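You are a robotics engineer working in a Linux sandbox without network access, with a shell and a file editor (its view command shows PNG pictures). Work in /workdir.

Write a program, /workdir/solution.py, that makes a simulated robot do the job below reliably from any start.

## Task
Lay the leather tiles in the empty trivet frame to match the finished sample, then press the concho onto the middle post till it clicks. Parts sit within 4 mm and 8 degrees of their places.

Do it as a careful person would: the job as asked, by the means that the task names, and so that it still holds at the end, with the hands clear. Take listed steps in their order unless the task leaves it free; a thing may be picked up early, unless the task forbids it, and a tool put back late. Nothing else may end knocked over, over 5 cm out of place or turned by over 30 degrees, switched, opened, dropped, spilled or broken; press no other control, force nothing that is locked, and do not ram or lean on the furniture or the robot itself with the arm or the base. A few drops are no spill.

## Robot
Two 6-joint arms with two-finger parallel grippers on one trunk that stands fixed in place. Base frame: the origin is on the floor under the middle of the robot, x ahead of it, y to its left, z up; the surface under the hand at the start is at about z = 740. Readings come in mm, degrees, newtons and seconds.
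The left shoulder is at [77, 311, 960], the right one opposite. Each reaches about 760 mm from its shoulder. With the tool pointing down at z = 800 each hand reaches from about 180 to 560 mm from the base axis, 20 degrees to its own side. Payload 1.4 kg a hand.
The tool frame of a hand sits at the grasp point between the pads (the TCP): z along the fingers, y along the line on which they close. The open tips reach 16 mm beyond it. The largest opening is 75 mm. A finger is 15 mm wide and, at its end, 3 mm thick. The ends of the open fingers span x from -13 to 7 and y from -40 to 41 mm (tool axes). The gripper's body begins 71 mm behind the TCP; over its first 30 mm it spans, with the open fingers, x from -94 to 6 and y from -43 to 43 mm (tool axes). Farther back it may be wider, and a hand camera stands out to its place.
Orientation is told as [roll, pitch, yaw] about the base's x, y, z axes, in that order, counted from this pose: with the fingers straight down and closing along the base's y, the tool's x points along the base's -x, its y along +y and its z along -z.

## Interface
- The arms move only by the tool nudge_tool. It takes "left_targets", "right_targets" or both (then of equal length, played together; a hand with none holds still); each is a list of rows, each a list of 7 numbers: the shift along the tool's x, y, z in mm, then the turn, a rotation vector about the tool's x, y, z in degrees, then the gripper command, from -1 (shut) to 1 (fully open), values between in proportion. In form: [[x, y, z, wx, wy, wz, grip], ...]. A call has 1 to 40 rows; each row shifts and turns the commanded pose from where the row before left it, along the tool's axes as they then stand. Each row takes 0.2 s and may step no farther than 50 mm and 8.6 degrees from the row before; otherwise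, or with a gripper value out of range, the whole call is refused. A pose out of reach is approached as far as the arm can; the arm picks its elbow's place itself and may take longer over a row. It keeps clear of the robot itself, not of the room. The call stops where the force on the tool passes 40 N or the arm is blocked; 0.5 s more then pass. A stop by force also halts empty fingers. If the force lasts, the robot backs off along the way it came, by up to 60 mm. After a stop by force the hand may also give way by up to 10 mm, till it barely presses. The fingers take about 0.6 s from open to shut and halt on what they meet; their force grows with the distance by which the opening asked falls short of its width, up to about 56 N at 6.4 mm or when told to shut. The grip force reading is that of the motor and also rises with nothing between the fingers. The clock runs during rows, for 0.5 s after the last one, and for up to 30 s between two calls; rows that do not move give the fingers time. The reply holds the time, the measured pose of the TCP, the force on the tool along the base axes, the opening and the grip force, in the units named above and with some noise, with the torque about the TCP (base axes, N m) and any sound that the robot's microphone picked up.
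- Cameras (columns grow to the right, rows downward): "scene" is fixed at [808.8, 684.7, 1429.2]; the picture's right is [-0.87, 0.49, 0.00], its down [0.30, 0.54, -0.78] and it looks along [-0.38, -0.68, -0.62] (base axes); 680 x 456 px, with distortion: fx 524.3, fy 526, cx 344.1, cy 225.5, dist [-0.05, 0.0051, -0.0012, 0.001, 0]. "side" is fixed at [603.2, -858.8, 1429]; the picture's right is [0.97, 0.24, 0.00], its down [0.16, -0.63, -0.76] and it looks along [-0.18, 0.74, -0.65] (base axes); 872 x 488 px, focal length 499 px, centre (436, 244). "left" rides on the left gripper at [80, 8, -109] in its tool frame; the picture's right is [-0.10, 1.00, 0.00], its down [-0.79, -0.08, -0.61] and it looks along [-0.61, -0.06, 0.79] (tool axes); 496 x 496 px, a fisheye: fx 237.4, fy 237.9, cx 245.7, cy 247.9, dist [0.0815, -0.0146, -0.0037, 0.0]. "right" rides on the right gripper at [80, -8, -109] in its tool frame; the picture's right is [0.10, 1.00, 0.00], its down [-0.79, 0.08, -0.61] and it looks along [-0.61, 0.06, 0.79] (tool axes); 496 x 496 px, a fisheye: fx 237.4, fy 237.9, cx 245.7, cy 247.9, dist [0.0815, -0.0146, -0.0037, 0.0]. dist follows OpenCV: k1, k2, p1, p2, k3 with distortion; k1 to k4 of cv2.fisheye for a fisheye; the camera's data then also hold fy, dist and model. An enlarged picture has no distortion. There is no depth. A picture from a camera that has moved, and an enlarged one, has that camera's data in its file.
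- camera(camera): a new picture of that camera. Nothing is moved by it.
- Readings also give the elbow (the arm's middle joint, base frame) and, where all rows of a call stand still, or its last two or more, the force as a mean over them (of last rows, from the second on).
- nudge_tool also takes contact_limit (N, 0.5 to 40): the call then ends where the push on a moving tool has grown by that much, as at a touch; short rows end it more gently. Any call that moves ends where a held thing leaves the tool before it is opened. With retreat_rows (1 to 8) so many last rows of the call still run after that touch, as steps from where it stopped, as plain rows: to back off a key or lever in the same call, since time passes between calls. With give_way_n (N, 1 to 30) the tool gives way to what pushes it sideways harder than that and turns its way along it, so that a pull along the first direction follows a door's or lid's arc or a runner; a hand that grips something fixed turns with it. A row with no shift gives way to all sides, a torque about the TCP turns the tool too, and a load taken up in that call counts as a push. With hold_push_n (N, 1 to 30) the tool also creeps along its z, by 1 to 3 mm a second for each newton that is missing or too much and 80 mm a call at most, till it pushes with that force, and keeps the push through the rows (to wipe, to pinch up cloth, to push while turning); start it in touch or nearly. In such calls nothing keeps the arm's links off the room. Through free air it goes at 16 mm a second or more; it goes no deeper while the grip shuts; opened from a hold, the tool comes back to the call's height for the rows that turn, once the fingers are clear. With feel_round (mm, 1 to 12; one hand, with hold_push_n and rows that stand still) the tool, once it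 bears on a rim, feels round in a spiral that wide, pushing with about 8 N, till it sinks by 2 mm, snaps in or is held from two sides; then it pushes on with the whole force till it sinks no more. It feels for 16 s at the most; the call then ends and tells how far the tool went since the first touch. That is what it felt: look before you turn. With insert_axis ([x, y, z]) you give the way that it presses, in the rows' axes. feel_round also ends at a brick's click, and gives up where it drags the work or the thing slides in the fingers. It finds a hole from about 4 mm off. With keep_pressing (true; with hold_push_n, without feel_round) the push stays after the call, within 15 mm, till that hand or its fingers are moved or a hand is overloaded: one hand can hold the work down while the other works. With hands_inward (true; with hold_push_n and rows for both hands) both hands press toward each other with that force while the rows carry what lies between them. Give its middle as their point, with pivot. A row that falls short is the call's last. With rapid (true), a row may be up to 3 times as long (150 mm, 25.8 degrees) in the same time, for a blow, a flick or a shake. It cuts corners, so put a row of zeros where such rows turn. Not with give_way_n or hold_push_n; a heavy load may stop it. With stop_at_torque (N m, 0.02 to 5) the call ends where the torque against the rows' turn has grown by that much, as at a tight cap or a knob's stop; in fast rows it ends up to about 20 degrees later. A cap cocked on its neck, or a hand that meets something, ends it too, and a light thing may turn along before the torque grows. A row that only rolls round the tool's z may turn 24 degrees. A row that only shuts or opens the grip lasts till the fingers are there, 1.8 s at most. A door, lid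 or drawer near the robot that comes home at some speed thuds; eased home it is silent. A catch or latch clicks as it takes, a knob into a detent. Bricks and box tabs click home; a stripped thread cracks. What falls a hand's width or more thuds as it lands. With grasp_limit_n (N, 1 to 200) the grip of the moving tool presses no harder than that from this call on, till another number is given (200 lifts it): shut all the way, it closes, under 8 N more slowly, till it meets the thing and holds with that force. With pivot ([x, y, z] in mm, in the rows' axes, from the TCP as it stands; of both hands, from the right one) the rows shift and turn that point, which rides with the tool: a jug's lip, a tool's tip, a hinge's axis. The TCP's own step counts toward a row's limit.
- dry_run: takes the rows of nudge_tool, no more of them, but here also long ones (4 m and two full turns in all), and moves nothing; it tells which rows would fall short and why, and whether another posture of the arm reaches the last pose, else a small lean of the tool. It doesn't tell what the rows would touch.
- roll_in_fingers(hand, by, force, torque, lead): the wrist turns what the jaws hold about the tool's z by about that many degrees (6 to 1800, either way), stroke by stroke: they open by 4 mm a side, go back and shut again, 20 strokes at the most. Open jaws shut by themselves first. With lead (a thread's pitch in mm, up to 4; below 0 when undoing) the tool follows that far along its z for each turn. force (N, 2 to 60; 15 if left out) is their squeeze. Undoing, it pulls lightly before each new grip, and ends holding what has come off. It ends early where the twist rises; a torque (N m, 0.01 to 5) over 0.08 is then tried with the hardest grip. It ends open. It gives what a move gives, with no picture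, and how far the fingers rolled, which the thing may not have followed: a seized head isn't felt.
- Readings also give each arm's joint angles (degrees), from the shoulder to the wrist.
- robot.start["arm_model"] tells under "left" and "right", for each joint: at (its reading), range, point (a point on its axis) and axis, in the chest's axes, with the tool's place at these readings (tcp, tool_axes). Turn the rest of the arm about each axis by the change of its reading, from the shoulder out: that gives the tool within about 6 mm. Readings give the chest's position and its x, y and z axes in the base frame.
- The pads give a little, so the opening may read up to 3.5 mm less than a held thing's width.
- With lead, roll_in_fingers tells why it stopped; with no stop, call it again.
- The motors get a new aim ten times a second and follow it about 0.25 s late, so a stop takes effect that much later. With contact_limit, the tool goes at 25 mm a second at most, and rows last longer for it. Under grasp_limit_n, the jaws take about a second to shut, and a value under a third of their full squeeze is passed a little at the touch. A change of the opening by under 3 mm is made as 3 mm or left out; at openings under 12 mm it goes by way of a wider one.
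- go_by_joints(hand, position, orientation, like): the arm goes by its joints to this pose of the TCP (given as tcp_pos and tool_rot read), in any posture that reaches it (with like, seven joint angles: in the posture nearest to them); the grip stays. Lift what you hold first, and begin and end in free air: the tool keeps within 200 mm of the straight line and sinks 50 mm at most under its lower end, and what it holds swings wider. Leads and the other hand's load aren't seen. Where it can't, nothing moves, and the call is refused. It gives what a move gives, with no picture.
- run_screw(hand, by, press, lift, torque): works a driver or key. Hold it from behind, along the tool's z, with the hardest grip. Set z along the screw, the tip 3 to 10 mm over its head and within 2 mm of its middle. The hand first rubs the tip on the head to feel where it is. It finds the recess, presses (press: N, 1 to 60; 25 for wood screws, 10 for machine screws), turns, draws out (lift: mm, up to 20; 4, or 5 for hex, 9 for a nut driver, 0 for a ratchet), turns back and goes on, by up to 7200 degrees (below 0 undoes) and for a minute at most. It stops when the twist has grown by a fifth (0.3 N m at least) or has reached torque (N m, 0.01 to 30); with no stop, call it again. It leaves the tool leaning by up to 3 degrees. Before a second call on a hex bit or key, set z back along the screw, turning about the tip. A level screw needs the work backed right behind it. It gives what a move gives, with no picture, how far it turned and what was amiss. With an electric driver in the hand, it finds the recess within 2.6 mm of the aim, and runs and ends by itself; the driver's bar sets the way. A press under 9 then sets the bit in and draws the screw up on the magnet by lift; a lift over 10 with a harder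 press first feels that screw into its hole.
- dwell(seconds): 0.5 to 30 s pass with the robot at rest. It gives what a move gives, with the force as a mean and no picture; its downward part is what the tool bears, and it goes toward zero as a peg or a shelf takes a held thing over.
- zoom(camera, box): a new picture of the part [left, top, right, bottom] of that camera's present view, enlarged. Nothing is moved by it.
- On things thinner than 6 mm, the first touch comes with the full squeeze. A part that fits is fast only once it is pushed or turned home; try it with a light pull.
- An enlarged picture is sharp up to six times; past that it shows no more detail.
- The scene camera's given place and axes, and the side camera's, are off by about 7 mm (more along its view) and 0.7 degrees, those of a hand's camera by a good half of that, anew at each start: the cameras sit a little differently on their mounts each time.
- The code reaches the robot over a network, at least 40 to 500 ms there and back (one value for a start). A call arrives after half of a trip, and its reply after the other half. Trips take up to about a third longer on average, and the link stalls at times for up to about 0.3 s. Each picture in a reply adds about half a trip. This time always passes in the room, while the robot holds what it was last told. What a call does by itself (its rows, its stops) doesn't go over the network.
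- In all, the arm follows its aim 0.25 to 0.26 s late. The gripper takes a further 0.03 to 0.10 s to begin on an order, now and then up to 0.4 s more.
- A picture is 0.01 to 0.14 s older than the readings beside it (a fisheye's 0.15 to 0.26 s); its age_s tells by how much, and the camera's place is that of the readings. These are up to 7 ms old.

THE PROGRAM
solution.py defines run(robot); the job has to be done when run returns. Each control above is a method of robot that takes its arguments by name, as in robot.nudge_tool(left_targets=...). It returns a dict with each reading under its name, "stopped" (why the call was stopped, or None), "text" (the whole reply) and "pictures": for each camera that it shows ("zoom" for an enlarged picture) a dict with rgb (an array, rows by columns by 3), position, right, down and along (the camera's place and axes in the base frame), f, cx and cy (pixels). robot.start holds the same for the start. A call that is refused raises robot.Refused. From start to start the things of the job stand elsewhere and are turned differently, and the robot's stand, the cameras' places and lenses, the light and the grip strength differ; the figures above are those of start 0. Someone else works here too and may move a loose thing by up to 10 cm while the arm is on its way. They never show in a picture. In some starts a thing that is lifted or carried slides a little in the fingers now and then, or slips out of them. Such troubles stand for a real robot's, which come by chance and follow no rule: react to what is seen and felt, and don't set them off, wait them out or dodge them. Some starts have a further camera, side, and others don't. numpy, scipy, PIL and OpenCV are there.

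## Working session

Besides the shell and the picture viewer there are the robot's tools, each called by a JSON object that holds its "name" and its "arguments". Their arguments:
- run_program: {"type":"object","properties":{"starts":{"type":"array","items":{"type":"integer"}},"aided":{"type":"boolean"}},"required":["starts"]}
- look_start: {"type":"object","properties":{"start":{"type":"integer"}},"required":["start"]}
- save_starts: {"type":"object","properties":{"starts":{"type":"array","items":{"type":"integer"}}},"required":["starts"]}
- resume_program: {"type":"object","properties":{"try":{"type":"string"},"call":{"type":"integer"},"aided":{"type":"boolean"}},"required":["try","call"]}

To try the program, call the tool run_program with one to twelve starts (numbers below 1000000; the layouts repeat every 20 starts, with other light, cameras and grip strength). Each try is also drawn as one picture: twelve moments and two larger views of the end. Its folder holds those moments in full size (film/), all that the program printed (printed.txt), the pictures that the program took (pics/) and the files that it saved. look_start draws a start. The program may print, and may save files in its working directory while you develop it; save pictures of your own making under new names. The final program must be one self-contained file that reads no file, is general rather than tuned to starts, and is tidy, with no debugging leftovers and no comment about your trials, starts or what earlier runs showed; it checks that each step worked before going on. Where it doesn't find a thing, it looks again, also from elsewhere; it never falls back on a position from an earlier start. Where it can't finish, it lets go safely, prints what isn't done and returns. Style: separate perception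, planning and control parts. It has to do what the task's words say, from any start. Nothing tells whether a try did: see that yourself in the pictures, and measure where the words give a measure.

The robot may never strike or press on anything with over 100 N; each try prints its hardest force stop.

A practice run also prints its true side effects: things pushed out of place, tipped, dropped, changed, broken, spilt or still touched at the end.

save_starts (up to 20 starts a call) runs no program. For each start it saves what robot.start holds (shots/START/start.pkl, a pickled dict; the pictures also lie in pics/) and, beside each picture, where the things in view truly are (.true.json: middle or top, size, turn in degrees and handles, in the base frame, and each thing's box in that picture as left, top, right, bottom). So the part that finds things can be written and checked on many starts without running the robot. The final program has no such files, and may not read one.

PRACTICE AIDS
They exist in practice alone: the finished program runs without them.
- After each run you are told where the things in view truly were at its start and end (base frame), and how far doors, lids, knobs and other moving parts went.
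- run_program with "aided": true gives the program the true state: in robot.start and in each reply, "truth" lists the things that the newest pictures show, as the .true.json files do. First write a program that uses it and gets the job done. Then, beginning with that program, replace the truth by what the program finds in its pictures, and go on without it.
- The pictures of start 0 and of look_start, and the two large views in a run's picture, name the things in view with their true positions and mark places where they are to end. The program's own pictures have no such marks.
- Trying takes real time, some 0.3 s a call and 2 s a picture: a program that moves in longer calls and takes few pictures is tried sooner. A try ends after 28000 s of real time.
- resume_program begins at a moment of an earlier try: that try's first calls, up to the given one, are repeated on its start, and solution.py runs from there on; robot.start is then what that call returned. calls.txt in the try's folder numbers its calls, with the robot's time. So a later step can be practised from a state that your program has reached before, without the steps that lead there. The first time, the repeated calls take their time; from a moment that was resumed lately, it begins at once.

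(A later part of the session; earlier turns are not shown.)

```bash
cd /workdir && sed -n 381,720p src/50_control.py
```

```text
    def find_concho(self):
        """Takes a close look at each glint, the clearest first. Returns whether it is found."""
        bench = self.bench
        glints = [glint for glint in self.glints if glint[0] > 0.1 and apart(glint[1], bench.sample) > 130]
        self.glints = []
        for _, place in sorted(glints, key=lambda glint: -glint[0])[:5]:
            hand = self.pair.view(place[:3, 3], distance=220) if bench.concho is None else None
            if hand is None:
                continue
            if bench.is_on_frame(place):
                place = shift(z=bench.frame.pose[2, 3] + CONCHO_SEAT - place[2, 3]) @ place
            place = spot_concho(hand.look_at(place[:3, 3], 60), place, 60)[1]
            concho = fit_concho(hand.look_at(place[:3, 3], 30), place, 5)
            if concho.quality > 0.7 and not bench.is_on_sample(concho.pose):
                bench.concho = concho
        return bench.concho is not None

    # ---- what a hand holds ----

    def see_part(self, hand, picture, shape, guess):
        """Measures a part near a guessed pose, in a close-up if the picture is too coarse."""
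        if shape is CONCHO:
            return self.see_concho(hand, guess)
        tile = match_tile(picture, shape, guess)
        if tile.quality < 0.75:
            closer = match_tile(hand.look_at(guess[:3, 3], 48), shape, guess)
            tile = max(tile, closer, key=lambda fit: fit.quality)
        if tile.quality < 0.45:
            raise Setback(f'the {shape.name} is not where it should be')
        return tile

    def see_held(self, hand, picture):
        """Measures how a part sits in the fingers. Returns it in the base frame."""
        held = hand.held
        if hand.width < 15:
            raise Setback(f'the {held.shape.name} has left the fingers')
        guess = hand.tool @ held.pose
        place = self.see_part(hand, picture, held.shape, guess).pose_near(guess)
        held.pose = inverse(hand.tool) @ place
        return held.placed(place)

    def see_over_frame(self, hand):
        """Measures the frame and the held part from one pose. Returns the part's pose in the frame."""
        frame = self.bench.frame
        picture = hand.look_at(carry(hand.tool, [25, 0, TIP]), 100)
        part = self.see_held(hand, picture)
        self.see_frame(hand, picture, find_stitches(picture, frame.pose, RIM_OUTER + 10), [part])
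        return inverse(frame.pose) @ part.pose

    def see_released(self, hand, part):
        """Measures a part that was let go near a pose in the frame. Returns it in the frame."""
        frame = self.bench.frame
        guess = frame.pose @ part.pose
        picture = hand.look_at(guess[:3, 3], 100)
        stitches = find_stitches(picture, frame.pose, RIM_OUTER + 10)
        part = self.see_part(hand, picture, part.shape, guess)
        self.see_frame(hand, picture, stitches, [part])
        for tile in self.bench.laid.values():
            fit = fit_tile(tile.shape, frame.pose @ tile.pose, picture.pose, stitches)[0]
            if fit.quality > 0.75 and not self.bench.slot_of(fit.placed(inverse(frame.pose) @ fit.pose)):
                raise Setback(f'a {tile.shape.name} seems out of place')
        return part.placed(inverse(frame.pose) @ part.pose)


class Job:
    """Carries the job out, move by move, and puts right what goes wrong."""

    def __init__(self, robot):
        self.troubles = (Setback, robot.Refused, *FAILED_FITS)
        self.bench = Bench()
        self.pair = Pair(robot, self.bench)
        self.scout = Scout(self.pair, self.bench)
        self.failures = collections.Counter()
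        self.concho_home = False

    def planner(self):
        return Planner(self.pair.arms, self.bench, self.failures)

    # ---- taking and putting ----

    def take(self, hand, move):
        """Lowers the open fingers round a part, steering by sight, and pinches it."""
        bench, part, grip = self.bench, move.part, move.grip
        hand.set_opening(grip.width + SPARE_OPENING)
        self.pair.bring(hand, shift(z=HOVER) @ move.place @ grip.pose)
        place = self.scout.see_again(hand, part, move.place)
        if bench.obstacles(part).gap(carry(place @ grip.pose, hand_points(hand.opening))) < 0:
            raise Setback('the fingers have no room')
        for height, tolerance in ((10, 2.0), (0, 1.2)):
            for _ in range(3):
                hand.move(shift(z=height) @ place @ grip.pose)
                place = self.scout.see_again(hand, part, place)
                miss = between(place, shift(z=-height) @ hand.tool @ inverse(grip.pose))
                if np.abs(miss[:2]).max() < 1.4 * tolerance and abs(miss[2]) < tolerance:
                    break
            if np.hypot(*miss[:2]) > 4 or abs(miss[2]) > tolerance + 0.8 or np.abs(miss[3:]).max() > 3:
                raise Setback(f'the fingers do not get to the {part.shape.name}')
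        if part.shape is CONCHO:
            bench.concho = None
        else:
            bench.loose.remove(part)
            if tilt_of(place) < 3 and not bench.is_on_frame(place, 45):
                bench.spots.append(place)
        hold = inverse(hand.tool) @ place
        hold[1, 3] = inverse(grip.pose)[1, 3]
        hand.held = part.placed(hold)
        hand.set_opening(0, rows=6)
        if not grip.width - 5 < hand.width < grip.width + 2:
            self.let_go(hand)
            raise Setback(f'the grip on the {part.shape.name} is wrong')
        if part.shape is CONCHO:
            hand.set_opening(0, rows=4, squeeze=CONCHO_GRIP)

    def let_go(self, hand):
        hand.held = None
        hand.set_opening(round(hand.width) + 1 + RELEASE_OPENING)
        hand.move(raised(hand.arm, hand.tool, HOVER), step=6)

    def aim_at(self, hand, target):
        """Of a target's alike poses, the one that the held part gets to best."""
        cost, place = put_cost(hand.arm, target, hand.held.pose, round(hand.width), self.bench.obstacles())
        if cost == np.inf:
            raise Setback(f'the place for the {target.shape.name} is out of reach')
        return place

    def steer(self, hand, goal, tolerance, tries=5, trust=0.6):
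        """Brings the held part to a pose in the frame. Returns what it still misses it by."""
        for _ in range(tries):
            hand.move(self.bench.frame.pose @ goal @ inverse(hand.held.pose), trust=trust)
            miss = between(goal, self.scout.see_over_frame(hand))
            if np.hypot(*miss[:2]) < tolerance and abs(miss[2]) < 1.2 and max(abs(miss[3:])) < 1.2:
                break
        return miss

    def sink(self, hand, goal):
        """Lowers the held part to a pose right below it, with a shove against the joints' friction."""
        miss = self.steer(hand, goal, 0, tries=1, trust=0)
        if miss[2] > 1:
            hand.push(min(miss[2], 3))
            miss = between(goal, self.scout.see_over_frame(hand))
        return miss

    def set_down(self, hand, spot):
        """Lays the held part on the board."""
        place = self.aim_at(hand, spot)
        self.pair.bring(hand, shift(z=HOVER) @ place @ inverse(hand.held.pose))
        with contextlib.suppress(Setback):
            self.scout.see_held(hand, hand.look_at(carry(hand.tool, [0, 0, TIP]), 75))
        hand.move(shift(z=6) @ place @ inverse(hand.held.pose))
        hand.move(place @ inverse(hand.held.pose), step=2, trust=0)
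        self.let_go(hand)
        self.scout.look_over(np.array([*place[:2, 3], LOOSE_TOP]), [hand])

    def put_aside(self, hand):
        """Frees a hand of whatever it may still hold."""
        if hand.opening > 0:
            return
        hand.send([], still=3)
        spot = hand.held and self.planner().spot_for(hand.arm, hand.held, round(hand.width))
        if hand.width > 10 and spot is not None:
            self.set_down(hand, spot)
        else:
            self.let_go(hand)

    # ---- the tiles ----

    def lay(self, hand, slot):
        """Lowers the held tile beside its place, slides it home over the rim and lets it sink."""
        bench, frame, held = self.bench, self.bench.frame, hand.held
        place = self.aim_at(hand, slot.placed(frame.pose @ slot.pose))
        target = slot.placed(inverse(frame.pose) @ place)
        entry = entry_for(target, bench.laid.values())
        self.pair.bring(hand, frame.pose @ shift(z=HOVER) @ entry @ inverse(held.pose))
        self.scout.see_over_frame(hand)
        entry = entry_for(target, bench.laid.values())
        rise = release_height(frame.pose @ target.pose @ inverse(held.pose), round(hand.width),
                              bench.obstacles(margin=1.5))
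        sliding = shift(z=np.clip(rise + 1.5, TILE_THICKNESS + 0.65 * RIM_TOP, TILE_THICKNESS - 1.6))
        for tolerance in (1.3, 0.7, 0.4):
            self.steer(hand, shift(z=TILE_THICKNESS + 3) @ entry, tolerance)
            if self.steer(hand, sliding @ entry, 2.5, tries=2, trust=0.4)[2] < 1.2:
                break
        else:
            raise Setback('the tile does not get between its neighbours')
        for _ in range(3):
            self.steer(hand, sliding @ target.pose, 0.8)
            miss = self.sink(hand, shift(z=rise) @ target.pose)
            if np.hypot(*miss[:2]) < 2 and miss[2] < max(1.3, 6 - rise):
                break
        else:
            raise Setback('the tile does not sink into the frame')
        self.let_go(hand)
        tile = self.scout.see_released(hand, target)
        if bench.slot_of(tile) is not slot:
            raise Setback('the tile does not lie in its place')
        bench.laid[slot] = tile.placed(levelled(tile.pose, 0))

    def carry_out(self, move, put):
        """Makes a move. After a setback it frees the hand, and returns where that happened."""
        hand = self.pair.hands[self.pair.arms.index(move.arm)]
        try:
            self.take(hand, move)
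            if move.slot is None:
                self.set_down(hand, move.spot)
            else:
                put(hand, move.slot)
        except self.troubles as trouble:
            print(f'{trouble}; trying again')
            self.failures[move.arm, move.grip] += 1
            scene = hand.tool
            self.put_aside(hand)
            return scene
        return None

    def lay_next_tile(self):
        """Lays one more tile, or looks for what that needs. Returns whether all are laid."""
        bench, scout = self.bench, self.scout
        scout.recalibrate()
        move = self.planner().tile_move()
        if move.cost == np.inf:
            bench.leeway = 0.0 if bench.lacking() else 10.0
            scout.survey()
            scout.inspect_frame()
            return not bench.open_slots()
        scene = self.carry_out(move, self.lay)
        if not bench.open_slots() or scene is not None and bench.is_on_frame(scene, 70):
            scout.inspect_frame()
        if scene is not None:
            scout.search_about(scene, lambda: not bench.lacking())
        return not bench.open_slots()

    # ---- the concho ----

    def thread_on(self, hand):
        """Lowers the held concho over the post until the post is well inside it."""
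        frame, seat = self.bench.frame, self.bench.seat
        if apart(hand.tool @ hand.held.pose, frame.pose) > 3:
            place = self.aim_at(hand, seat.placed(frame.pose @ seat.pose))
            self.pair.bring(hand, shift(z=HOVER) @ place @ inverse(hand.held.pose))
        place = self.scout.see_over_frame(hand)
        goal = upright(0, 0, 0, yaw_of(place))
        for _ in range(4):
            if place[2, 3] < CONCHO_CATCH + 2:
                return
            self.steer(hand, shift(z=POST_TOP + CONCHO_THICKNESS + 1.5) @ goal, 0.5)
            self.steer(hand, shift(z=POST_TOP + CONCHO_THICKNESS - 2) @ goal, 0.6, tries=3)
            caught = shift(z=CONCHO_CATCH) @ goal
            place = caught @ motion(self.sink(hand, caught))
        if place[2, 3] > CONCHO_CATCH + 2:
            raise Setback('the concho does not go onto the post')

    def press(self, hand, seat):
        """Presses the held concho onto the post, harder and harder, until it clicks."""
        self.thread_on(hand)
        hand.held = None        # from here on it stays on the post, whatever happens
        depth, clicked = 0.0, False
        while not clicked and depth < 40 and hand.upward_force < HARDEST_PRESS:
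            hand.push(2.5)
            depth += 2.5
            clicked = any(sound in hand.reply.get('heard', '') for sound in ('snap', 'click'))
        hand.push(min(3 - depth, 0))
        self.let_go(hand)
        concho = self.scout.see_released(hand, seat)
        self.bench.concho = concho.placed(self.bench.frame.pose @ concho.pose)
        highest = CONCHO_CATCH + 0.5 if clicked else CONCHO_SEAT + 0.3
        if np.hypot(*concho.pose[:2, 3]) > 2 or concho.pose[2, 3] > highest:
            raise Setback('the concho has not clicked home')
        self.concho_home = True

    def try_concho(self):
        """Has one go at the concho. Returns whether it is home."""
        bench, scout = self.bench, self.scout
        if bench.concho is None and not scout.find_concho():
            scout.survey()
            return False
        move = self.planner().concho_move()
        if move.cost == np.inf:
            bench.concho = None
            raise Setback('the concho cannot be taken')
        scout.glints = []
        scene = self.carry_out(move, self.press)
        if scene is not None:
            scout.search_about(scene, scout.find_concho)
        return self.concho_home

    # ---- the whole job ----

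    def get_bearings(self):
        """Finds the hands' fingertips and all the things of the job."""
        scout = self.scout
        for hand in self.pair.hands:
            if hand.arm.tip_mount is hand.arm.given_mount:
                scout.find_fingertips(hand)
        scout.survey()
        for hand in reversed(self.pair.hands):  # seen by both, the frame ties the arms together
            scout.find_frame([hand])
        scout.recalibrate()
        scout.find_sample()
        scout.find_concho()
        return True

    def persist(self, step, times):
        """Repeats a step until it tells that it is done."""
        for _ in range(times):
            try:
                for hand in self.pair.hands:
                    self.put_aside(hand)
                if step():
                    return True
            except self.troubles as trouble:
                print(f'{trouble}; trying again')
            if self.scout.surveys > 8:
                break
        return False

    def withdraw(self):
        for hand in self.pair.hands:
            self.pair.park(hand)
        return True

    def undone(self):
        bench = self.bench
        amiss = [slot for slot in bench.slots
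                 if slot not in bench.laid or not is_near(bench.laid[slot], slot, 4.0, 8.0)]
        return ([f'a {slot.shape.name} is not in its place' for slot in amiss]
                + ['the concho is not pressed on'] * (not self.concho_home))

    def run(self):
        try:
            if self.persist(self.get_bearings, 3) and self.persist(self.lay_next_tile, 50):
                self.persist(self.try_concho, 8)
                self.persist(lambda: self.scout.inspect_frame() or True, 2)
        finally:
            self.persist(self.withdraw, 4)
            print('Not done: ' + '; '.join(self.undone()) if self.undone() else 'Done.')


def run(robot):
    Job(robot).run()
```

```bash
cd /workdir && cat dev/footer.py dev/rp.py dev/tr.py dev/ps.py dev/ed.py dev/fin.py; cat build.sh; ls runs/022_start101 | head -30
```

```text
# ---- development only ----
import sys as _sys; _sys.path.insert(0, '/workdir/dev')
import devhooks as _dh
_MAX = 12
run = _dh.wrap(globals())
import sys; sys.path.insert(0,'/workdir/dev')
from core import *
import core, devhooks
from rec import load, pic
def replay(run,start,until=None,show=False):
    return devhooks.replay(core.__dict__,load(run,start),until,show)
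def P(L,i,job):
    """picture i of a log with the job's calibration"""
    d=pic(L[i]); h=[h for h in job.pair.hands if h.side==L[i]['kw']['camera']][0]; a=h.arm
    q=a.ideal.solve(read_camera(d)@inverse(a.given_mount)); return Picture(d,a.camera(q),q)
def draw_frame(p,F,im=None,laid=()):
    im=p.rgb.copy() if im is None else im
    for r,z,c in ((RIM_OUTER,RIM_TOP,(0,255,0)),(RIM_INNER,RIM_TOP,(0,255,255))):
        c4=square(r); pts=np.vstack([np.linspace(a,b,20) for a,b in zip(c4,np.roll(c4,-1,0))])
        Q=p.pixels(carry(inverse(p.pose)@F,at_height(pts,z)))
        for q in Q:
            if abs(q).max()<2000: cv2.circle(im,tuple(np.rint(q*16).astype(int)),12,c,-1,cv2.LINE_AA,4)
    return im
"""tr.py RUN START FROM TO: replays and prints the trace"""
import sys; sys.path.insert(0,'/workdir/dev')
from rp import *
import io,contextlib,re
run,s,a,b=int(sys.argv[1]),sys.argv[2],int(sys.argv[3]),int(sys.argv[4])
o=io.StringIO()
with contextlib.redirect_stdout(o): replay(run,s,b,True)
for l in o.getvalue().splitlines():
    m=re.match(r'\[(\d+)\]',l)
    if m and int(m[1])>=a: print(l[:150])
"""ps.py RUN START:IDX ... montage of the last picture up to each index"""
import sys; sys.path.insert(0,'/workdir/dev')
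from rp import *
run=int(sys.argv[1]); ims=[];lab=[];C={}
for a in sys.argv[2:]:
    s,idx=a.split(':'); L=C.get(s) or load(run,s); C[s]=L
    for i in map(int,idx.split(',')):
        i=max(j for j in range(i+1) if L[j]['name'] in('zoom','camera')); ims.append(pic(L[i])['rgb']); lab.append(f'{s}:{i}')
montage(ims,min(len(ims),3 if len(ims)<7 else 4),w=496 if len(ims)<7 else 400,labels=lab)
def sub(p,a,b,n=1):
    p='/workdir/'+{'g':'src/10_geometry.py','a':'src/20_arm.py','p':'src/30_perception.py','l':'src/40_planning.py','c':'src/50_control.py'}.get(p,p)
    s=open(p).read(); assert s.count(a)>=1,(p,a); open(p,'w').write(s.replace(a,b) if n==0 else s.replace(a,b,n))
def span(p,a,b,new):
    p='/workdir/'+{'g':'src/10_geometry.py','a':'src/20_arm.py','p':'src/30_perception.py','l':'src/40_planning.py','c':'src/50_control.py'}.get(p,p)
    s=open(p).read(); i=s.index(a); j=s.index(b,i+1); open(p,'w').write(s[:i]+new+s[j:])
"""fin.py RUN...: true final errors from the truth in the logs (aided) or result text"""
import sys,glob,re; sys.path.insert(0,'/workdir/dev')
from core import *
def errors(things):
    C=np.array([t[1] for t in things]); c=np.array([min((375,425,475),key=lambda x:abs(x-C[:,0].mean())),round((C[:,1].mean()+5)/10)*10-5])
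    out=[]
    for name,p,yaw in things:
        sh=[x for x in SHAPES if x.name in name][0]
        T=upright(*(np.array(p[:2])-c),0,yaw+{DIAMOND:0,SQUARE:45,TRIANGLE:180}[sh])@shift(-1.95 if sh is TRIANGLE else 0); t=Part(sh,T)
        sl=min((s for s in pattern() if s.shape is sh),key=lambda s:apart(s.pose,T)); m=between(sl.pose,t.pose_near(sl.pose))
        out.append((np.hypot(*m[:2]),abs(m[5]),p[2]-762,sh.name[0],m[0]))
    return out
def things(l): return [(t['name'],t['centre'],t['yaw']) for t in l['r'].get('truth',[]) if 'tile' in t['name']]
if __name__=='__main__':
  for run in sys.argv[1:]:
    for d in sorted(glob.glob(f'/workdir/runs/{int(run):03d}_start*')):
        L=pickle.load(open(d+'/log.pkl','rb')); T=open(d+'/trace.txt').read()
        m=re.search(r'\[(\d+)\] TAKE \w+ (square|triangle)',T)
        if not m: continue
        known={}
        E=errors(things(max(L[-8:],key=lambda l:len(things(l)))))
        C=np.mean([t[1] for t in things(max(L[-8:],key=lambda l:len(things(l))))],0)
        S=[t for t in things(L[int(m[1])]) if 'diamond' in t[0] and np.hypot(*(np.array(t[1])-C)[:2])<60]
        S=errors(S) if len(S)==8 else [(np.nan,)]
        print(d.split('/')[-1],'star',np.sort([e[0] for e in S])[-2:].round(1),'end',len(E),['%s%.1f'%(e[3],e[0]) for e in sorted(E)[-2:]],'deg %.1f'%max(e[1] for e in E),'z',max(abs(e[2]) for e in E))
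#break
#!/bin/bash
# build.sh [dev]
cd /workdir
python - "$1" "$2" <<'P'
import glob,sys
s='\n'.join(open(f).read() for f in sorted(glob.glob('src/*.py')))
if sys.argv[1]=='dev': s+=open('dev/footer.py').read()+(open(sys.argv[2]).read() if sys.argv[2] else '')
open('solution.py','w').write(s)
compile(s,'solution.py','exec'); print(len(s.splitlines()),'lines')
P
calls.txt
ckpt_130.pkl
ckpt_154.pkl
ckpt_175.pkl
ckpt_183.pkl
ckpt_214.pkl
ckpt_242.pkl
ckpt_268.pkl
ckpt_299.pkl
ckpt_333.pkl
ckpt_361.pkl
ckpt_398.pkl
ckpt_457.pkl
ckpt_483.pkl
ckpt_97.pkl
film
film.png
log.pkl
pics
printed.txt
solution.py
trace.txt
```

```bash
cd /workdir && sed -n 60,135p runs/022_start101/trace.txt | cut -c1-220
```

```text
[159]   tile 308.6 380.0 759.4 tilt 0.5 q 0.90 d 0.5 0.1 0.2 -0.0 -0.0 0.0 tips -0.3 0.9 6.1
[161]   tile 308.6 379.5 759.0 tilt 0.5 q 0.90 d 0.3 -0.4 -0.3 -0.2 -0.2 -0.1 tips -0.4 0.9 -4.0
[162]   held w 30.2 of 30.6 F 16.1
[164]   hold change 0.1 -0.2 0.3 0.5 -0.1 0.2
[164]   frame 417.3 38.8 767.4 d 0.1 -0.3 -0.7 0.1 0.0 0.4 [ 71 127   0  55] 63
[166]   frame 417.0 38.7 767.9 d -0.3 -0.1 0.4 -0.0 0.0 -0.0 [ 71 123   1  55] 55
[166]  steer z 14.0 miss -0.0 0.2 0.0 -0.1 0.1 -0.1 lag 0.1 1.6 -1.9 aim-read 0.1 1.6 -2.0 F 0 -0 0
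[168]   frame 417.4 38.7 767.7 d 0.4 0.0 -0.2 -0.0 -0.0 0.0 [ 71 118   1  55] 55
[168]  steer z 8.5 miss -1.0 -0.4 -0.3 -0.0 -0.0 -0.1 lag 0.2 1.3 -1.6 aim-read 0.4 0.8 -1.3 F -1 1 0
[170]   frame 417.3 38.6 767.7 d -0.2 -0.2 -0.0 -0.0 0.0 0.0 [ 71 120   1  55] 51
[170]  steer z 8.5 miss -0.2 0.0 -0.7 0.0 -0.1 -0.1 lag 0.4 1.2 -1.1 aim-read 0.5 1.2 -0.8 F 0 0 0
[172]   frame 417.2 38.5 767.8 d -0.1 -0.1 0.2 0.0 0.0 -0.1 [ 71 118   0  54] 49
[172]  steer z 5.5 miss -0.2 0.2 0.6 0.0 -0.1 -0.0 lag 0.4 1.2 -1.1 aim-read 0.3 1.1 -1.9 F -1 -0 0
[172]   pinch 4.4
[175]   frame 417.6 38.4 768.2 d 0.4 -0.1 0.4 0.0 0.0 -0.1 [ 57 123   0  71] 59
[175]   released 0.5 0.4 0.1 0.0 -0.2 0.3 q 0.93
[175] LAID -0.5 -0.4 0.3
[175] TAKE right diamond teal 270 -258 760 pitch 0 slot 3 cost 8
[180] SETBACK the diamond is not where it should be
[180] SETBACK the diamond has moved
[183] TAKE right diamond teal 539 -343 761 pitch 10 slot 3 cost 9
[186]   tile 537.8 -342.4 760.1 tilt 0.3 q 0.93 d -0.7 0.9 -0.4 -0.1 0.1 0.1 tips -0.2 -1.6 23.0
[188]   tile 537.8 -341.2 759.9 tilt 0.3 q 0.93 d 0.1 1.2 -0.2 -0.0 0.0 0.2 tips 0.3 -0.7 6.7
[190]   tile 537.7 -341.0 759.8 tilt 0.3 q 0.93 d -0.0 0.2 -0.1 -0.1 -0.0 0.0 tips 0.4 -0.5 -3.2
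[191]   held w 29.9 of 30.6 F 16.8
[193]   hold change -0.1 0.2 0.7 0.0 0.0 0.0
[193]   frame 417.0 33.9 769.2 d 0.0 -4.8 0.8 0.0 0.2 -0.1 [27 28 71 87] 58
[195]   frame 417.2 33.9 769.3 d 0.3 -0.1 0.0 -0.1 -0.0 0.0 [31 86 69 84] 66
[195]  steer z 14.0 miss -0.7 -0.6 -1.1 0.2 -0.0 -0.1 lag -0.3 1.1 -1.0 aim-read -0.1 1.2 -0.6 F 1 0 0
[197]   frame 416.7 33.7 768.5 d -0.5 -0.2 -0.7 -0.1 0.0 0.0 [29 84 70 82] 59
[197]  steer z 8.5 miss 0.6 1.0 0.7 0.0 0.1 0.1 lag -0.6 0.9 -1.0 aim-read -0.9 0.6 -0.9 F -1 -0 -0
[199]   frame 416.4 34.8 769.3 d -0.3 1.1 0.7 -0.0 -0.1 0.1 [28 87 68 82] 63
[199]  steer z 8.5 miss -0.2 -1.2 -2.1 -0.2 -0.1 0.1 lag -0.0 0.8 -0.1 aim-read 0.3 0.8 0.4 F 2 2 1
[201]   frame 416.6 34.9 769.0 d 0.2 0.1 -0.3 0.0 0.0 0.0 [28 84 69 82] 63
[201]  steer z 8.5 miss 0.1 -0.4 -0.8 -0.1 -0.0 0.1 lag -0.2 1.0 0.5 aim-read -0.3 1.1 1.0 F 0 -0 -0
[203]   frame 415.9 34.9 768.6 d -0.8 0.0 -0.4 -0.0 0.0 0.0 [30 83 70 82] 60
[203]  steer z 6.3 miss 0.5 0.7 1.7 0.1 -0.1 0.1 lag -0.2 1.0 0.5 aim-read -0.3 0.5 -0.8 F -0 -1 0
[204]   push 1.7 [-0.5, -1.3, 0.8] 
[205]   frame 416.2 35.0 768.7 d 0.4 0.1 0.1 0.1 -0.0 -0.0 [29 79 69 82] 61
[205]   pinch 3.9
[208]   frame 417.3 33.6 769.0 d 1.1 -1.4 0.3 -0.1 -0.1 -0.1 [25 87 70 96] 77
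[208]   released 1.2 1.0 3.7 -2.9 6.3 -0.2 q 0.93
[208] SETBACK the tile does not lie in its place
[214]   frame 418.0 38.8 768.3 d 0.7 5.2 -0.7 0.2 -0.4 -0.0 [ 71 115  71 126] 102
[214] NOTE inspect laid 3 worst 4.4 mm 7.4 deg loose 13 strays [('diamond', '-37.5 16.1 3.6', 6)]
[214] TAKE left diamond teal 380 53 772 pitch 0 slot 3 cost 13
[217]   frame 416.0 37.8 767.9 d -1.9 1.1 -0.5 0.1 0.4 0.1 [41 49 69 77] 79
[217]   tile 378.3 53.7 772.0 tilt 7.2 q 0.93 d -2.3 0.1 0.1 0.1 0.8 0.2 tips -7.9 -3.7 20.0
[219]   frame 415.2 37.3 768.2 d -0.8 -0.4 0.3 0.1 0.1 -0.1 [ 0 46 69 73] 78
[219]   tile 377.7 53.3 772.2 tilt 7.0 q 0.93 d -0.4 -0.7 0.1 0.2 -0.2 -0.1 tips -6.9 -2.9 6.5
[221]   frame 414.8 37.0 768.0 d -0.4 -0.3 -0.1 -0.0 0.0 -0.1 [ 0 44 69 73] 71
[221]   tile 377.4 53.0 772.2 tilt 7.0 q 0.93 d -0.2 -0.3 -0.0 -0.1 0.1 -0.1 tips -5.8 -2.5 -3.8
[222]   held w 30.2 of 30.6 F 16.5
[224]   hold change 0.3 0.1 2.1 0.6 -0.2 -0.2
[224]   frame 415.3 36.8 768.1 d 0.5 -0.2 0.1 0.1 -0.4 0.1 [ 18  65  71 113] 56
[226]   frame 415.6 37.6 768.0 d 0.4 0.8 -0.1 0.0 0.1 0.1 [  8  56  69 110] 62
[226]  steer z 14.0 miss -0.2 -0.2 -1.1 0.3 -0.1 -0.0 lag 1.0 0.3 -1.8 aim-read 0.9 0.1 -1.4 F 0 0 1
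[228]   frame 415.3 37.5 768.3 d -0.3 -0.1 0.3 -0.0 -0.1 -0.0 [ 18  54  68 110] 62
[228]  steer z 8.5 miss -0.5 -0.2 -0.3 0.0 -0.2 -0.0 lag 1.3 0.3 -1.8 aim-read 1.9 0.3 -1.7 F -0 1 -0
[230]   frame 416.1 36.9 768.6 d 0.8 -0.6 0.2 -0.1 0.0 0.0 [ 15  54  68 107] 63
[230]  steer z 8.5 miss -0.4 -0.5 -0.4 -0.0 0.1 0.0 lag 1.1 0.8 -1.6 aim-read 1.0 1.2 -1.4 F 0 -1 1
[232] NOTE slid 0.2 0.1 0.1 -2.3 5.8 0.2
[232]   frame 415.3 37.7 767.2 d -0.8 0.8 -1.4 0.1 0.2 0.0 [  5  55  70 103] 72
[232]  steer z 0.0 miss 1.4 -0.1 4.4 -2.4 5.7 0.3 lag 1.1 0.8 -1.6 aim-read 1.0 0.7 -4.7 F 0 0 5
[233]   push 3.0 [1.3, 0.8, 9.5] 
[234]   hold change 0.0 0.0 0.0 -0.3 0.6 -0.0
[234]   frame 414.9 37.8 766.7 d -0.4 0.1 -0.5 -0.1 0.0 -0.1 [  1  54  70 103] 71
[234]   pinch 6.9
[237]   frame 415.2 37.0 767.9 d 0.3 -0.8 1.2 -0.1 -0.1 -0.0 [ 1 54 69 80] 78
[237]   released 1.2 -0.4 4.1 -2.5 6.4 0.3 q 0.93
[237] SETBACK the tile does not lie in its place
[242]   frame 417.6 36.7 768.3 d 2.4 -0.3 0.4 -0.2 -0.4 -0.0 [ 47 123  71 117] 102
[242] NOTE inspect laid 3 worst 4.6 mm 7.4 deg loose 13 strays [('diamond', '-38.0 15.0 3.9', 7)]
[242] TAKE left diamond teal 380 52 772 pitch 10 slot 3 cost 13
[245]   frame 416.4 38.1 768.0 d -1.3 1.2 -0.4 0.3 0.1 0.2 [29 55 70 89] 81
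[245]   tile 379.1 53.2 771.8 tilt 6.8 q 0.93 d -0.9 1.0 -0.3 0.2 0.3 0.2 tips -7.8 -3.8 22.6
```

```bash
cd /workdir && sed -n 1,59p runs/022_start101/trace.txt | cut -c1-200; grep -n "NOTE inspect" runs/022_start101/trace.txt | cut -c1-200
```

```text
[83] SURVEY 23 -10.9 0.9 5.0 -0.0 -0.2 0.0 0.0 0.5 -0.1 -4.0 -1.1 -1.9 0.2 -0.6 0.1 | 10.9 -0.9 6.5 0.1 -1.2 -0.0 -0.1 1.1 -0.0 1.0 0.6 -0.3 -0.0 -0.4 -0.0
[87]   frame 433.6 43.1 767.8 d 0.0 0.0 0.0 0.0 0.0 0.0 [142 142  67  53] 0
[92]   frame 419.3 42.9 767.6 d -14.3 -0.3 -0.2 -0.3 0.6 -0.2 [ 71  67  71 139] 0
[94] SAMPLE 660.6 41.5 798.9 ['red', 'teal', 'red', 'teal', 'red', 'teal', 'red', 'teal'] loose 16
[97]   found concho 266.7 46.0 762.4
[97] TAKE left diamond red 358 230 760 pitch 0 slot 0 cost 4
[100]   tile 356.5 229.9 759.0 tilt 0.4 q 0.70 d 0.3 -1.2 -0.8 -0.5 -0.2 -0.1 tips -1.3 -0.4 22.2
[102]   tile 356.6 230.1 759.1 tilt 0.5 q 0.70 d -0.2 0.1 0.2 -0.1 -0.1 0.1 tips 0.6 0.4 5.7
[104]   tile 356.4 230.4 759.0 tilt 0.5 q 0.70 d -0.3 -0.2 -0.1 0.0 0.1 0.1 tips 0.7 0.8 -3.6
[105]   held w 30.2 of 30.6 F 16.0
[107]   hold change 0.6 0.3 0.7 0.1 -0.1 0.2
[107]   frame 418.1 44.5 768.1 d -2.7 1.0 0.4 0.4 -0.3 0.1 [ 52 116   0  69] 0
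[109]   frame 418.4 44.4 768.3 d 0.3 -0.1 0.2 -0.0 -0.1 0.1 [ 55 107   0  59] 0
[109]  steer z 14.0 miss -0.4 1.7 -0.8 0.1 0.1 -0.2 lag 0.9 -0.1 -0.4 aim-read 1.3 -0.7 -0.2 F 2 -0 -0
[111]   frame 418.0 44.2 768.0 d -0.4 -0.2 -0.3 0.0 0.0 -0.2 [ 53 109   0  59] 0
[111]  steer z 14.0 miss -0.0 1.2 0.4 0.1 0.0 -0.1 lag 1.4 -0.6 -0.4 aim-read 1.7 -0.9 -0.5 F -0 0 -1
[113]   frame 417.8 44.0 767.8 d -0.2 -0.3 -0.1 -0.0 -0.0 0.0 [ 55 106   0  59] 0
[113]  steer z 8.5 miss 0.4 1.2 2.0 0.2 0.3 0.0 lag 1.5 -1.0 -1.2 aim-read 1.7 -1.6 -2.2 F 0 0 1
[115]   frame 417.9 43.5 768.1 d 0.1 -0.4 0.2 -0.0 -0.0 0.0 [ 56 105   0  59] 0
[115]  steer z 8.5 miss 0.4 1.2 1.0 0.2 0.3 0.0 lag 1.5 -1.3 -1.7 aim-read 1.5 -1.8 -2.5 F -1 -0 -0
[117]   frame 417.7 43.5 767.8 d -0.2 -0.0 -0.3 -0.0 0.1 -0.1 [ 55 105   0  60] 0
[117]  steer z 8.5 miss 1.0 1.4 -0.3 0.5 0.0 -0.1 lag 1.4 -2.2 -1.5 aim-read 1.4 -2.8 -1.3 F -0 1 1
[119]   frame 417.9 43.1 768.4 d 0.2 -0.4 0.6 -0.0 -0.1 0.1 [ 56 103   0  56] 0
[119]  steer z 8.5 miss 0.3 1.9 -2.5 0.4 -0.5 -0.0 lag 1.6 -3.1 -0.3 aim-read 1.8 -3.7 0.5 F 1 0 1
[121]   frame 417.9 42.1 768.0 d -0.1 -1.0 -0.4 0.0 0.1 -0.1 [ 56 104   0  60] 0
[121]  steer z 8.5 miss 0.7 1.6 0.4 0.4 -0.3 0.0 lag 1.7 -3.5 -0.4 aim-read 1.7 -3.7 -0.4 F -1 1 -0
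[123]   frame 417.7 41.8 767.9 d -0.1 -0.3 -0.1 -0.0 0.0 -0.0 [ 56 105   0  59] 0
[123]  steer z 8.5 miss 0.8 1.6 0.4 0.3 -0.4 0.0 lag 1.8 -4.3 -0.6 aim-read 1.8 -4.9 -0.7 F -0 1 -0
[125]   frame 417.5 40.4 768.0 d -0.2 -1.4 0.1 0.0 -0.0 0.0 [ 55 104   0  58] 0
[125]  steer z 8.5 miss 0.6 1.7 -0.3 0.1 0.1 -0.1 lag 1.9 -4.6 -0.4 aim-read 2.1 -4.7 -0.3 F -1 1 -0
[127]   frame 417.4 38.2 768.1 d -0.1 -2.2 0.1 -0.0 0.0 -0.0 [55 98  0 53] 0
[127]  steer z 0.0 miss 0.6 1.7 0.6 -0.1 0.2 -0.2 lag 1.9 -4.6 -0.4 aim-read 2.2 -4.1 -1.2 F 0 -0 -0
[127]   pinch 4.4
[130]   frame 418.4 39.5 768.3 d 1.0 1.3 0.2 -0.0 -0.1 -0.0 [62 89  0 38] 0
[130]   released 1.1 -2.8 -0.2 0.2 -0.0 -8.8 q 0.93
[130] LAID 1.1 -2.8 -8.8
[130] TAKE left diamond teal 420 432 760 pitch 0 slot 1 cost 7
[133]   tile 419.5 431.5 758.9 tilt 0.3 q 0.93 d -0.4 -0.9 -1.2 -0.1 -0.3 -0.0 tips 3.7 -1.7 23.8
[135]   tile 419.7 431.5 759.0 tilt 0.3 q 0.93 d 0.1 0.1 0.1 -0.0 -0.1 -0.0 tips -0.2 -0.4 6.2
[137]   tile 419.5 431.1 758.9 tilt 0.2 q 0.93 d 0.1 -0.4 -0.1 0.1 0.1 -0.0 tips -0.2 0.9 -3.9
[138]   held w 30.2 of 30.6 F 15.9
[141]   hold change 0.3 -0.2 0.9 -0.1 -0.2 0.1
[141]   frame 417.0 39.3 767.1 d -1.0 0.2 -1.3 0.2 0.3 0.0 [55 95 48 66] 29
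[143]   frame 417.7 39.0 768.2 d 0.7 -0.3 1.1 -0.0 -0.1 0.0 [ 51 101  35  29] 33
[143]  steer z 14.0 miss 0.0 0.6 -1.9 0.2 -0.3 0.3 lag 0.8 0.7 -1.2 aim-read 0.8 0.7 -0.9 F 2 -1 -2
[145]   frame 417.0 38.8 767.3 d -0.7 -0.2 -0.9 0.0 0.1 -0.1 [ 51 100  34  40] 34
[145]  steer z 14.0 miss -0.2 -0.6 0.2 0.2 -0.2 0.2 lag 0.9 1.1 -0.8 aim-read 0.9 1.3 -0.5 F 0 -0 0
[147]   frame 417.4 39.4 767.3 d 0.4 0.6 -0.0 0.0 -0.0 0.1 [ 50 100  36  28] 34
[147]  steer z 8.5 miss -0.8 0.3 1.0 0.2 0.1 -0.3 lag 1.0 1.1 -1.2 aim-read 1.2 1.1 -1.8 F -1 1 0
[149]   frame 417.8 39.6 767.4 d 0.5 0.2 0.1 0.0 0.1 0.1 [ 50 104  31  26] 33
[149]  steer z 8.5 miss 0.3 0.1 -0.3 -0.1 -0.0 -0.1 lag 0.8 0.8 -1.1 aim-read 0.6 0.6 -1.0 F -2 0 -1
[151]   frame 417.2 39.1 767.3 d -0.7 -0.5 -0.1 -0.1 -0.1 -0.1 [ 51 106  31  22] 33
[151]  steer z 5.8 miss 0.2 0.4 0.7 0.1 -0.0 0.1 lag 0.8 0.8 -1.1 aim-read 1.7 0.9 -1.6 F -0 0 0
[151]   pinch 4.7
[154]   frame 417.2 39.0 767.9 d 0.1 -0.1 0.7 -0.1 -0.1 -0.0 [ 44 109  25   0] 32
[154]   released -0.2 -0.0 0.1 0.3 -0.2 -0.1 q 0.93
[154] LAID -0.2 -0.0 -0.1
[154] TAKE left diamond red 309 381 760 pitch 0 slot 2 cost 6
[157]   tile 308.1 380.2 759.2 tilt 0.5 q 0.90 d -0.3 -0.9 -0.7 0.3 0.1 -0.1 tips 1.0 1.7 23.1
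104:[214] NOTE inspect laid 3 worst 4.4 mm 7.4 deg loose 13 strays [('diamond', '-37.5 16.1 3.6', 6)]
132:[242] NOTE inspect laid 3 worst 4.6 mm 7.4 deg loose 13 strays [('diamond', '-38.0 15.0 3.9', 7)]
159:[268] NOTE inspect laid 3 worst 2.4 mm 7.3 deg loose 13 strays [('diamond', '-41.2 15.4 4.0', 7)]
191:[299] NOTE inspect laid 3 worst 2.5 mm 7.2 deg loose 13 strays [('diamond', '-41.5 15.8 3.7', 7)]
225:[333] NOTE inspect laid 3 worst 4.8 mm 7.5 deg loose 13 strays [('diamond', '-38.7 15.0 4.2', 7)]
252:[361] NOTE inspect laid 3 worst 4.5 mm 7.4 deg loose 13 strays [('diamond', '-38.1 15.9 3.8', 7)]
288:[398] NOTE inspect laid 3 worst 4.7 mm 7.4 deg loose 13 strays [('diamond', '-39.2 15.5 4.0', 7)]
335:[457] NOTE inspect laid 3 worst 2.8 mm 7.4 deg loose 13 strays []
360:[483] NOTE inspect laid 3 worst 2.7 mm 7.3 deg loose 13 strays [('diamond', '-37.3 15.7 3.6', 6)]
```

```bash
cd /workdir && python dev/ps.py 22 101:130,154,175,208,214,242
```

```text
(no output)
```

View /workdir/tmp/a.png

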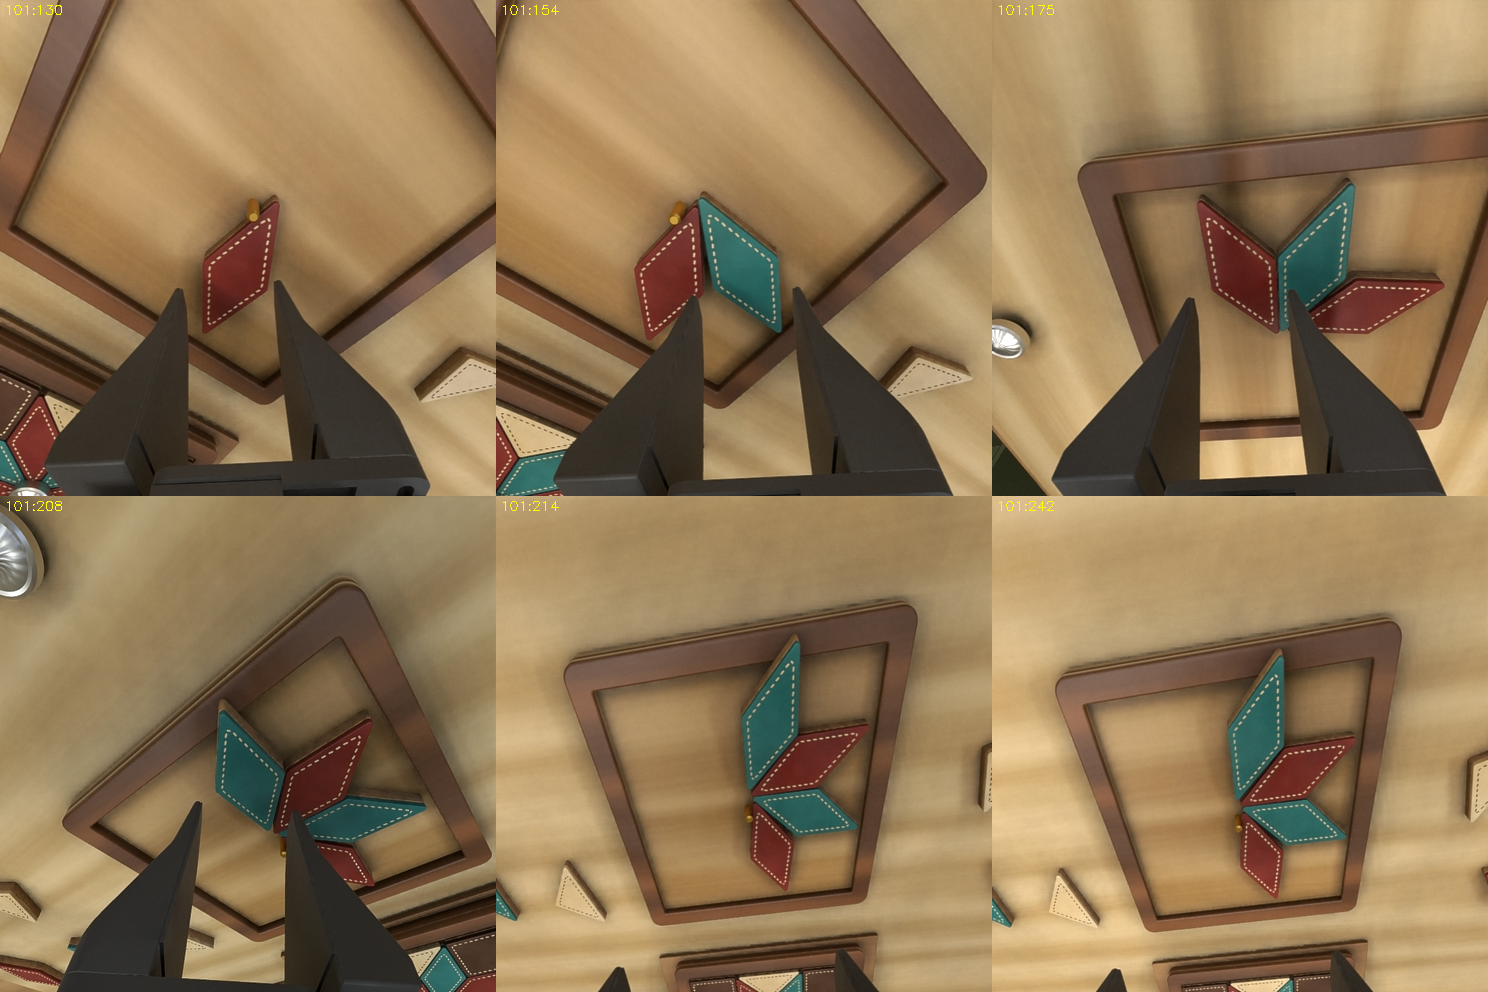

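```bash
cd /workdir && cat dev/devhooks.py | head -150; cat dev/core.py dev/rec.py
```

```text
import pickle, traceback, time, numpy as np, cv2, sys, builtins
from rec import Rec
def instrument(G, robot, out):
    """Logs what the program believes (dev only)."""
    Job=G['Job']; f=lambda a,n=1:' '.join(f'%.{n}f'%v for v in np.ravel(a))
    def log(*a): out.append('[%d] '%(len(robot.log)-1)+' '.join(map(str,a)))
    G['_log']=log
    def patch(cls,name,before=None,after=None):
        if not hasattr(cls,name): return
        o=getattr(cls,name)
        def g(self,*a,**k):
            if before: before(self,*a,**k)
            r=o(self,*a,**k)
            if after: after(self,r,*a,**k)
            return r
        setattr(cls,name,g)
    Scout=G['Scout']; B=G['between']; inv=G['inverse']
    pitch=lambda g:round(np.degrees(np.arcsin(-(g.pose[:3,0]@[0,0,1]))))
    def sl(s,m): return 'RELAY' if m.slot is None else 'C' if m.slot is s.bench.seat else s.bench.slots.index(m.slot)
    patch(Job,'take',lambda s,h,m,*a:log('TAKE',h.side,m.part.shape.name,m.part.colour,f(m.place[:3,3],0),'pitch',pitch(m.grip),'slot',sl(s,m),'cost %.0f'%m.cost),
          lambda s,r,h,m,*a:log('  held w',h.width,'of',m.grip.width,'F',h.reply[h.side+'_finger_force']))
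    patch(Scout,'see_again',None,lambda s,r,h,t,p:log('  tile',f(r[:3,3]),'tilt %.1f q %.2f'%(G['tilt_of'](r),t.quality),'d',f(B(p,r)),'tips',f((inv(r)@h.tool@G['shift'](z=16))[:3,3])))
    def b(s,h,*a): s._h=h.held.pose
    patch(Scout,'see_held',b,lambda s,r,h,*a:np.abs(B(s._h,h.held.pose)).max()>0.4 and log('  hold change' if np.abs(B(s._h,h.held.pose)[:3]).max()<3.5 and np.abs(B(s._h,h.held.pose)[3:]).max()<4 else 'NOTE slid',f(B(s._h,h.held.pose))))
    patch(Job,'let_go',lambda s,h:h.held is not None and log('  pinch %.1f'%-(inv(h.held.pose)@G['shift'](z=16))[2,3]))
    def b2(s,h,*a): s._f=s.bench.frame.pose
    patch(Scout,'take_frame',b2,lambda s,r,h,p,fit:log('  frame',f(fit.pose[:3,3]),'d',f(B(s._f,fit.pose)),fit.sides,fit.stitches))
    def b3(s,h,goal,*a,**k): G['_g']=goal
    def a3(s,r,h,goal,*a,**k): G['_g']=None
    patch(Job,'steer',b3,a3)
    patch(Scout,'see_over_frame',None,lambda s,r,h:G.get('_g') is not None and log(' steer z %.1f miss'%G['_g'][2,3],f(B(G['_g'],r)),'lag',f(h.lag[:3]),'aim-read',f((h.aim-h.read)[:3,3]),'F',f(h.reply[h.side+'_contact_force'],0)))
    patch(Job,'lay',lambda s,h,slot:None,lambda s,r,h,slot:log('LAID',f(B(slot.pose,s.bench.laid[slot].pose_near(slot.pose))[[0,1,5]])))
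    patch(Scout,'survey',None,lambda s,r,*a,**k:log('SURVEY' if s.surveys<2 else 'NOTE survey',len(s.bench.loose),f(s.pair.arms[0].errors),'|',f(s.pair.arms[1].errors)))
    patch(Scout,'find_sample',None,lambda s,r:log('SAMPLE',f(s.bench.sample[:3,3]),[x.colour for x in s.bench.slots[:8]],'loose',len(s.bench.loose)))
    patch(Scout,'see_concho',None,lambda s,r,h,g,*a:log('  concho',f(r.pose[:3,3])+' tilt %.1f q %.2f d '%(G['tilt_of'](r.pose),r.quality)+f(B(g,r.pose))))
    patch(Scout,'find_concho',None,lambda s,r:r and log('  found concho',f(s.bench.concho.pose[:3,3])))
    patch(Scout,'see_released',None,lambda s,r,h,p:log('PRESS result' if r.shape is G['CONCHO'] else '  released',f(B(p.pose,r.pose)),'q %.2f'%r.quality))
    patch(G['Hand'],'push',None,lambda s,r,d:log('PRESS' if 'heard' in s.reply else '  push','%.1f'%d,s.reply[s.side+'_contact_force'],s.reply.get('heard','')))
    def ins(s,r):
        e=np.array([B(k.pose,t.pose_near(k.pose))[[0,1,5]] for k,t in s.bench.laid.items()]+[[0,0,0]])
        log('NOTE inspect laid',len(s.bench.laid),'worst %.1f mm %.1f deg'%(np.hypot(*e[:,:2].T).max(),np.abs(e[:,2]).max()),'loose',len(s.bench.loose),'strays',[(t.shape.name,f((inv(s.bench.frame.pose)@t.pose)[:3,3]),round(G['tilt_of'](t.pose))) for t in s.bench.loose if s.bench.is_on_frame(t.pose,30)])
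    patch(Scout,'inspect_frame',None,ins)
    if isinstance(robot,Rec):
        for name in ('lay_next_tile','try_concho'):
            patch(Job,name,lambda s,*a,name=name,**k:save_ckpt(G,robot,(s,name,a),'ckpt_%d.pkl'%(len(robot.log)-1+G.get('_base',0))))
    si=G['Setback'].__init__
    def init(self,*a):
        si(self,*a); log('SETBACK',*a)
        if sum('SETBACK' in o for o in out)>G.get('_MAX',99): raise Done('too many setbacks')
    G['Setback'].__init__=init
    def pr(*a):
        e=sys.exc_info()[1]
        if e is not None and not isinstance(e,(G['Setback'],Done)): builtins.print(traceback.format_exc()[-700:]); log('SETBACK EXC',repr(e))
        elif e is None: builtins.print(*a)
    G['print']=pr
    ji=Job.__init__
    def jinit(self,*a): ji(self,*a); G['_job']=self
    Job.__init__=jinit
def _names(G): return {k:v for k,v in G.items() if (isinstance(v,type) and v.__module__==G['__name__']) or isinstance(v,G['Shape'])}
def save_ckpt(G,robot,obj,fn):
    ids={id(v):k for k,v in _names(G).items()}; ids[id(robot)]='robot'; ids[id(robot.Refused)]='Refused'
    class P(pickle.Pickler):
        def persistent_id(s,o): return ids.get(id(o))
    P(open(fn,'wb')).dump(obj)
def load_ckpt(G,robot,fn):
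    class U(pickle.Unpickler):
        def persistent_load(s,k): return robot if k=='robot' else robot.Refused if k=='Refused' else G[k]
    return U(open(fn,'rb')).load()
def wrap(G):
    inner=G['run']
    def run(robot):
        robot=Rec(robot); out=[]
        instrument(G,robot,out); t0=time.time()
        try:
            if G.get('_RESUME'):
                d,n=G['_RESUME']; G['_base']=n; job,name,args=load_ckpt(G,robot,f'/workdir/runs/{d}/ckpt_{n}.pkl'); G['_job']=job
                G['_resume'](job,name,args)
            else: inner(robot)
        except Done as e: print(e)
        except BaseException: print(traceback.format_exc()[-1500:])
        finally:
            robot.done(); open('trace.txt','w').write('\n'.join(out)+'\n'); print('calls',len(robot.log),'real %.0f s'%(time.time()-t0))
    return run
class Done(BaseException): pass
class Replay:
    """Feeds a logged run back to the program."""
    class Refused(Exception): pass
    def __init__(s,L,until=None):
        s.L=L; s.log=[L[0]]; s.start=s._full(L[0]['r']); s.until=until or len(L)-1
    def _full(s,r):
        r=dict(r)
        if r.get('pictures'): r['pictures']={k:{**p,'rgb':cv2.imdecode(p['rgb'],1)} for k,p in r['pictures'].items()}
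        return r
    def __getattr__(s,name):
        def call(**kw):
            if len(s.log)>s.until: raise Done('end')
            l=s.L[len(s.log)]
            if l['name']!=name: raise Done(f'diverged at {len(s.log)}: {name} for {l["name"]}')
            s.log.append(l); return s._full(l['r'])
        return call
def replay(G,L,until=None,show=True):
    robot=Replay(L,until); out=[]; instrument(G,robot,out); G['_robot']=robot
    try: G['run'](robot)
    except Done as e: out.append(str(e))
    finally:
        if show: print('\n'.join(out))
    return G['_job']
import glob,sys,pickle,time,json
for _f in sorted(glob.glob('/workdir/src/*.py')):
    exec(compile(open(_f).read(),_f,'exec'))
np.set_printoptions(suppress=True,precision=2,linewidth=200)
def campose(p):
    U,_,V=np.linalg.svd(np.array([p['right'],p['down'],p['along']]).T); return pose(U@V,p['position'])
def save(fn,rgb): cv2.imwrite(fn,np.ascontiguousarray(rgb[...,::-1]))
def montage(ims,nc,fn='/workdir/tmp/a.png',w=None,labels=None):
    ims=[np.ascontiguousarray(i).copy() if w is None else cv2.resize(i,(w,int(i.shape[0]*w/i.shape[1])),interpolation=cv2.INTER_AREA if i.shape[1]>w else cv2.INTER_CUBIC) for i in ims]
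    h=max(i.shape[0] for i in ims); W=max(i.shape[1] for i in ims)
    ims=[np.ascontiguousarray(np.pad(i,((0,h-i.shape[0]),(0,W-i.shape[1]),(0,0)))) for i in ims]
    if labels is not None:
        for i,l in zip(ims,labels): cv2.putText(i,str(l),(4,14),0,0.45,(255,255,0),1)
    while len(ims)%nc: ims.append(np.zeros_like(ims[0]))
    save(fn,np.vstack([np.hstack(ims[k:k+nc]) for k in range(0,len(ims),nc)]))
def draw(pic,st=None,tiles=()):
    im=pic.rgb.copy()
    if st is not None and len(st):
        for p,t in zip(pic.pixels(st.rays),st.thread): cv2.circle(im,tuple(np.rint(p).astype(int)),1,(0,255,0) if t>0 else (0,0,255),-1)
    for t in tiles:
        P=pic.pixels(carry(inverse(pic.pose)@t.pose,at_height(t.shape.outline)))
        cv2.polylines(im,[np.rint(P*16).astype(np.int32)],True,(255,0,255),1,cv2.LINE_AA,4)
    return im
def truth(s):
    th={}
    for f in glob.glob(f'/workdir/shots/{s%20}/pics/*.true.json'):
        for t in json.load(open(f))['things']: th[tuple(t['centre'])]=t
    return list(th.values())
import pickle, numpy as np, cv2, time
class Rec:
    """Logs every call of the robot (dev only)."""
    def __init__(s,robot,pics=True):
        s._r=robot; s.start=robot.start; s.Refused=robot.Refused; s.log=[dict(name='start',kw={},r=s._slim(robot.start),tag='')]; s.tag=''; s.extra={}; s.truth=robot.start.get('truth')
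    def _slim(s,r):
        r=dict(r)
        if r.get('pictures'):
            r['pictures']={k:{**p,'rgb':cv2.imencode('.png',np.asarray(p['rgb']),[cv2.IMWRITE_PNG_COMPRESSION,1])[1]} for k,p in r['pictures'].items()}
        return r
    def __getattr__(s,name):
        f=getattr(s._r,name)
        def call(**kw):
            r=f(**kw); s.log.append(dict(name=name,kw=kw,r=s._slim(r),tag=s.tag,**s.extra))
            if r.get('truth'): s.truth=r['truth']
            return r
        return call
    def note(s,**kw): s.log[-1].update(kw)
    def done(s): pickle.dump(s.log,open('log.pkl','wb'))
def load(run,start='*'):
    import glob
    d=glob.glob(f'/workdir/runs/{run:03d}_start{start}')[0]
    return pickle.load(open(d+'/log.pkl','rb'))
def pic(l,name=None):
    P=l['r']['pictures']; p=dict(P[name] if name else list(P.values())[0]); p['rgb']=cv2.imdecode(p['rgb'],1); return p
```

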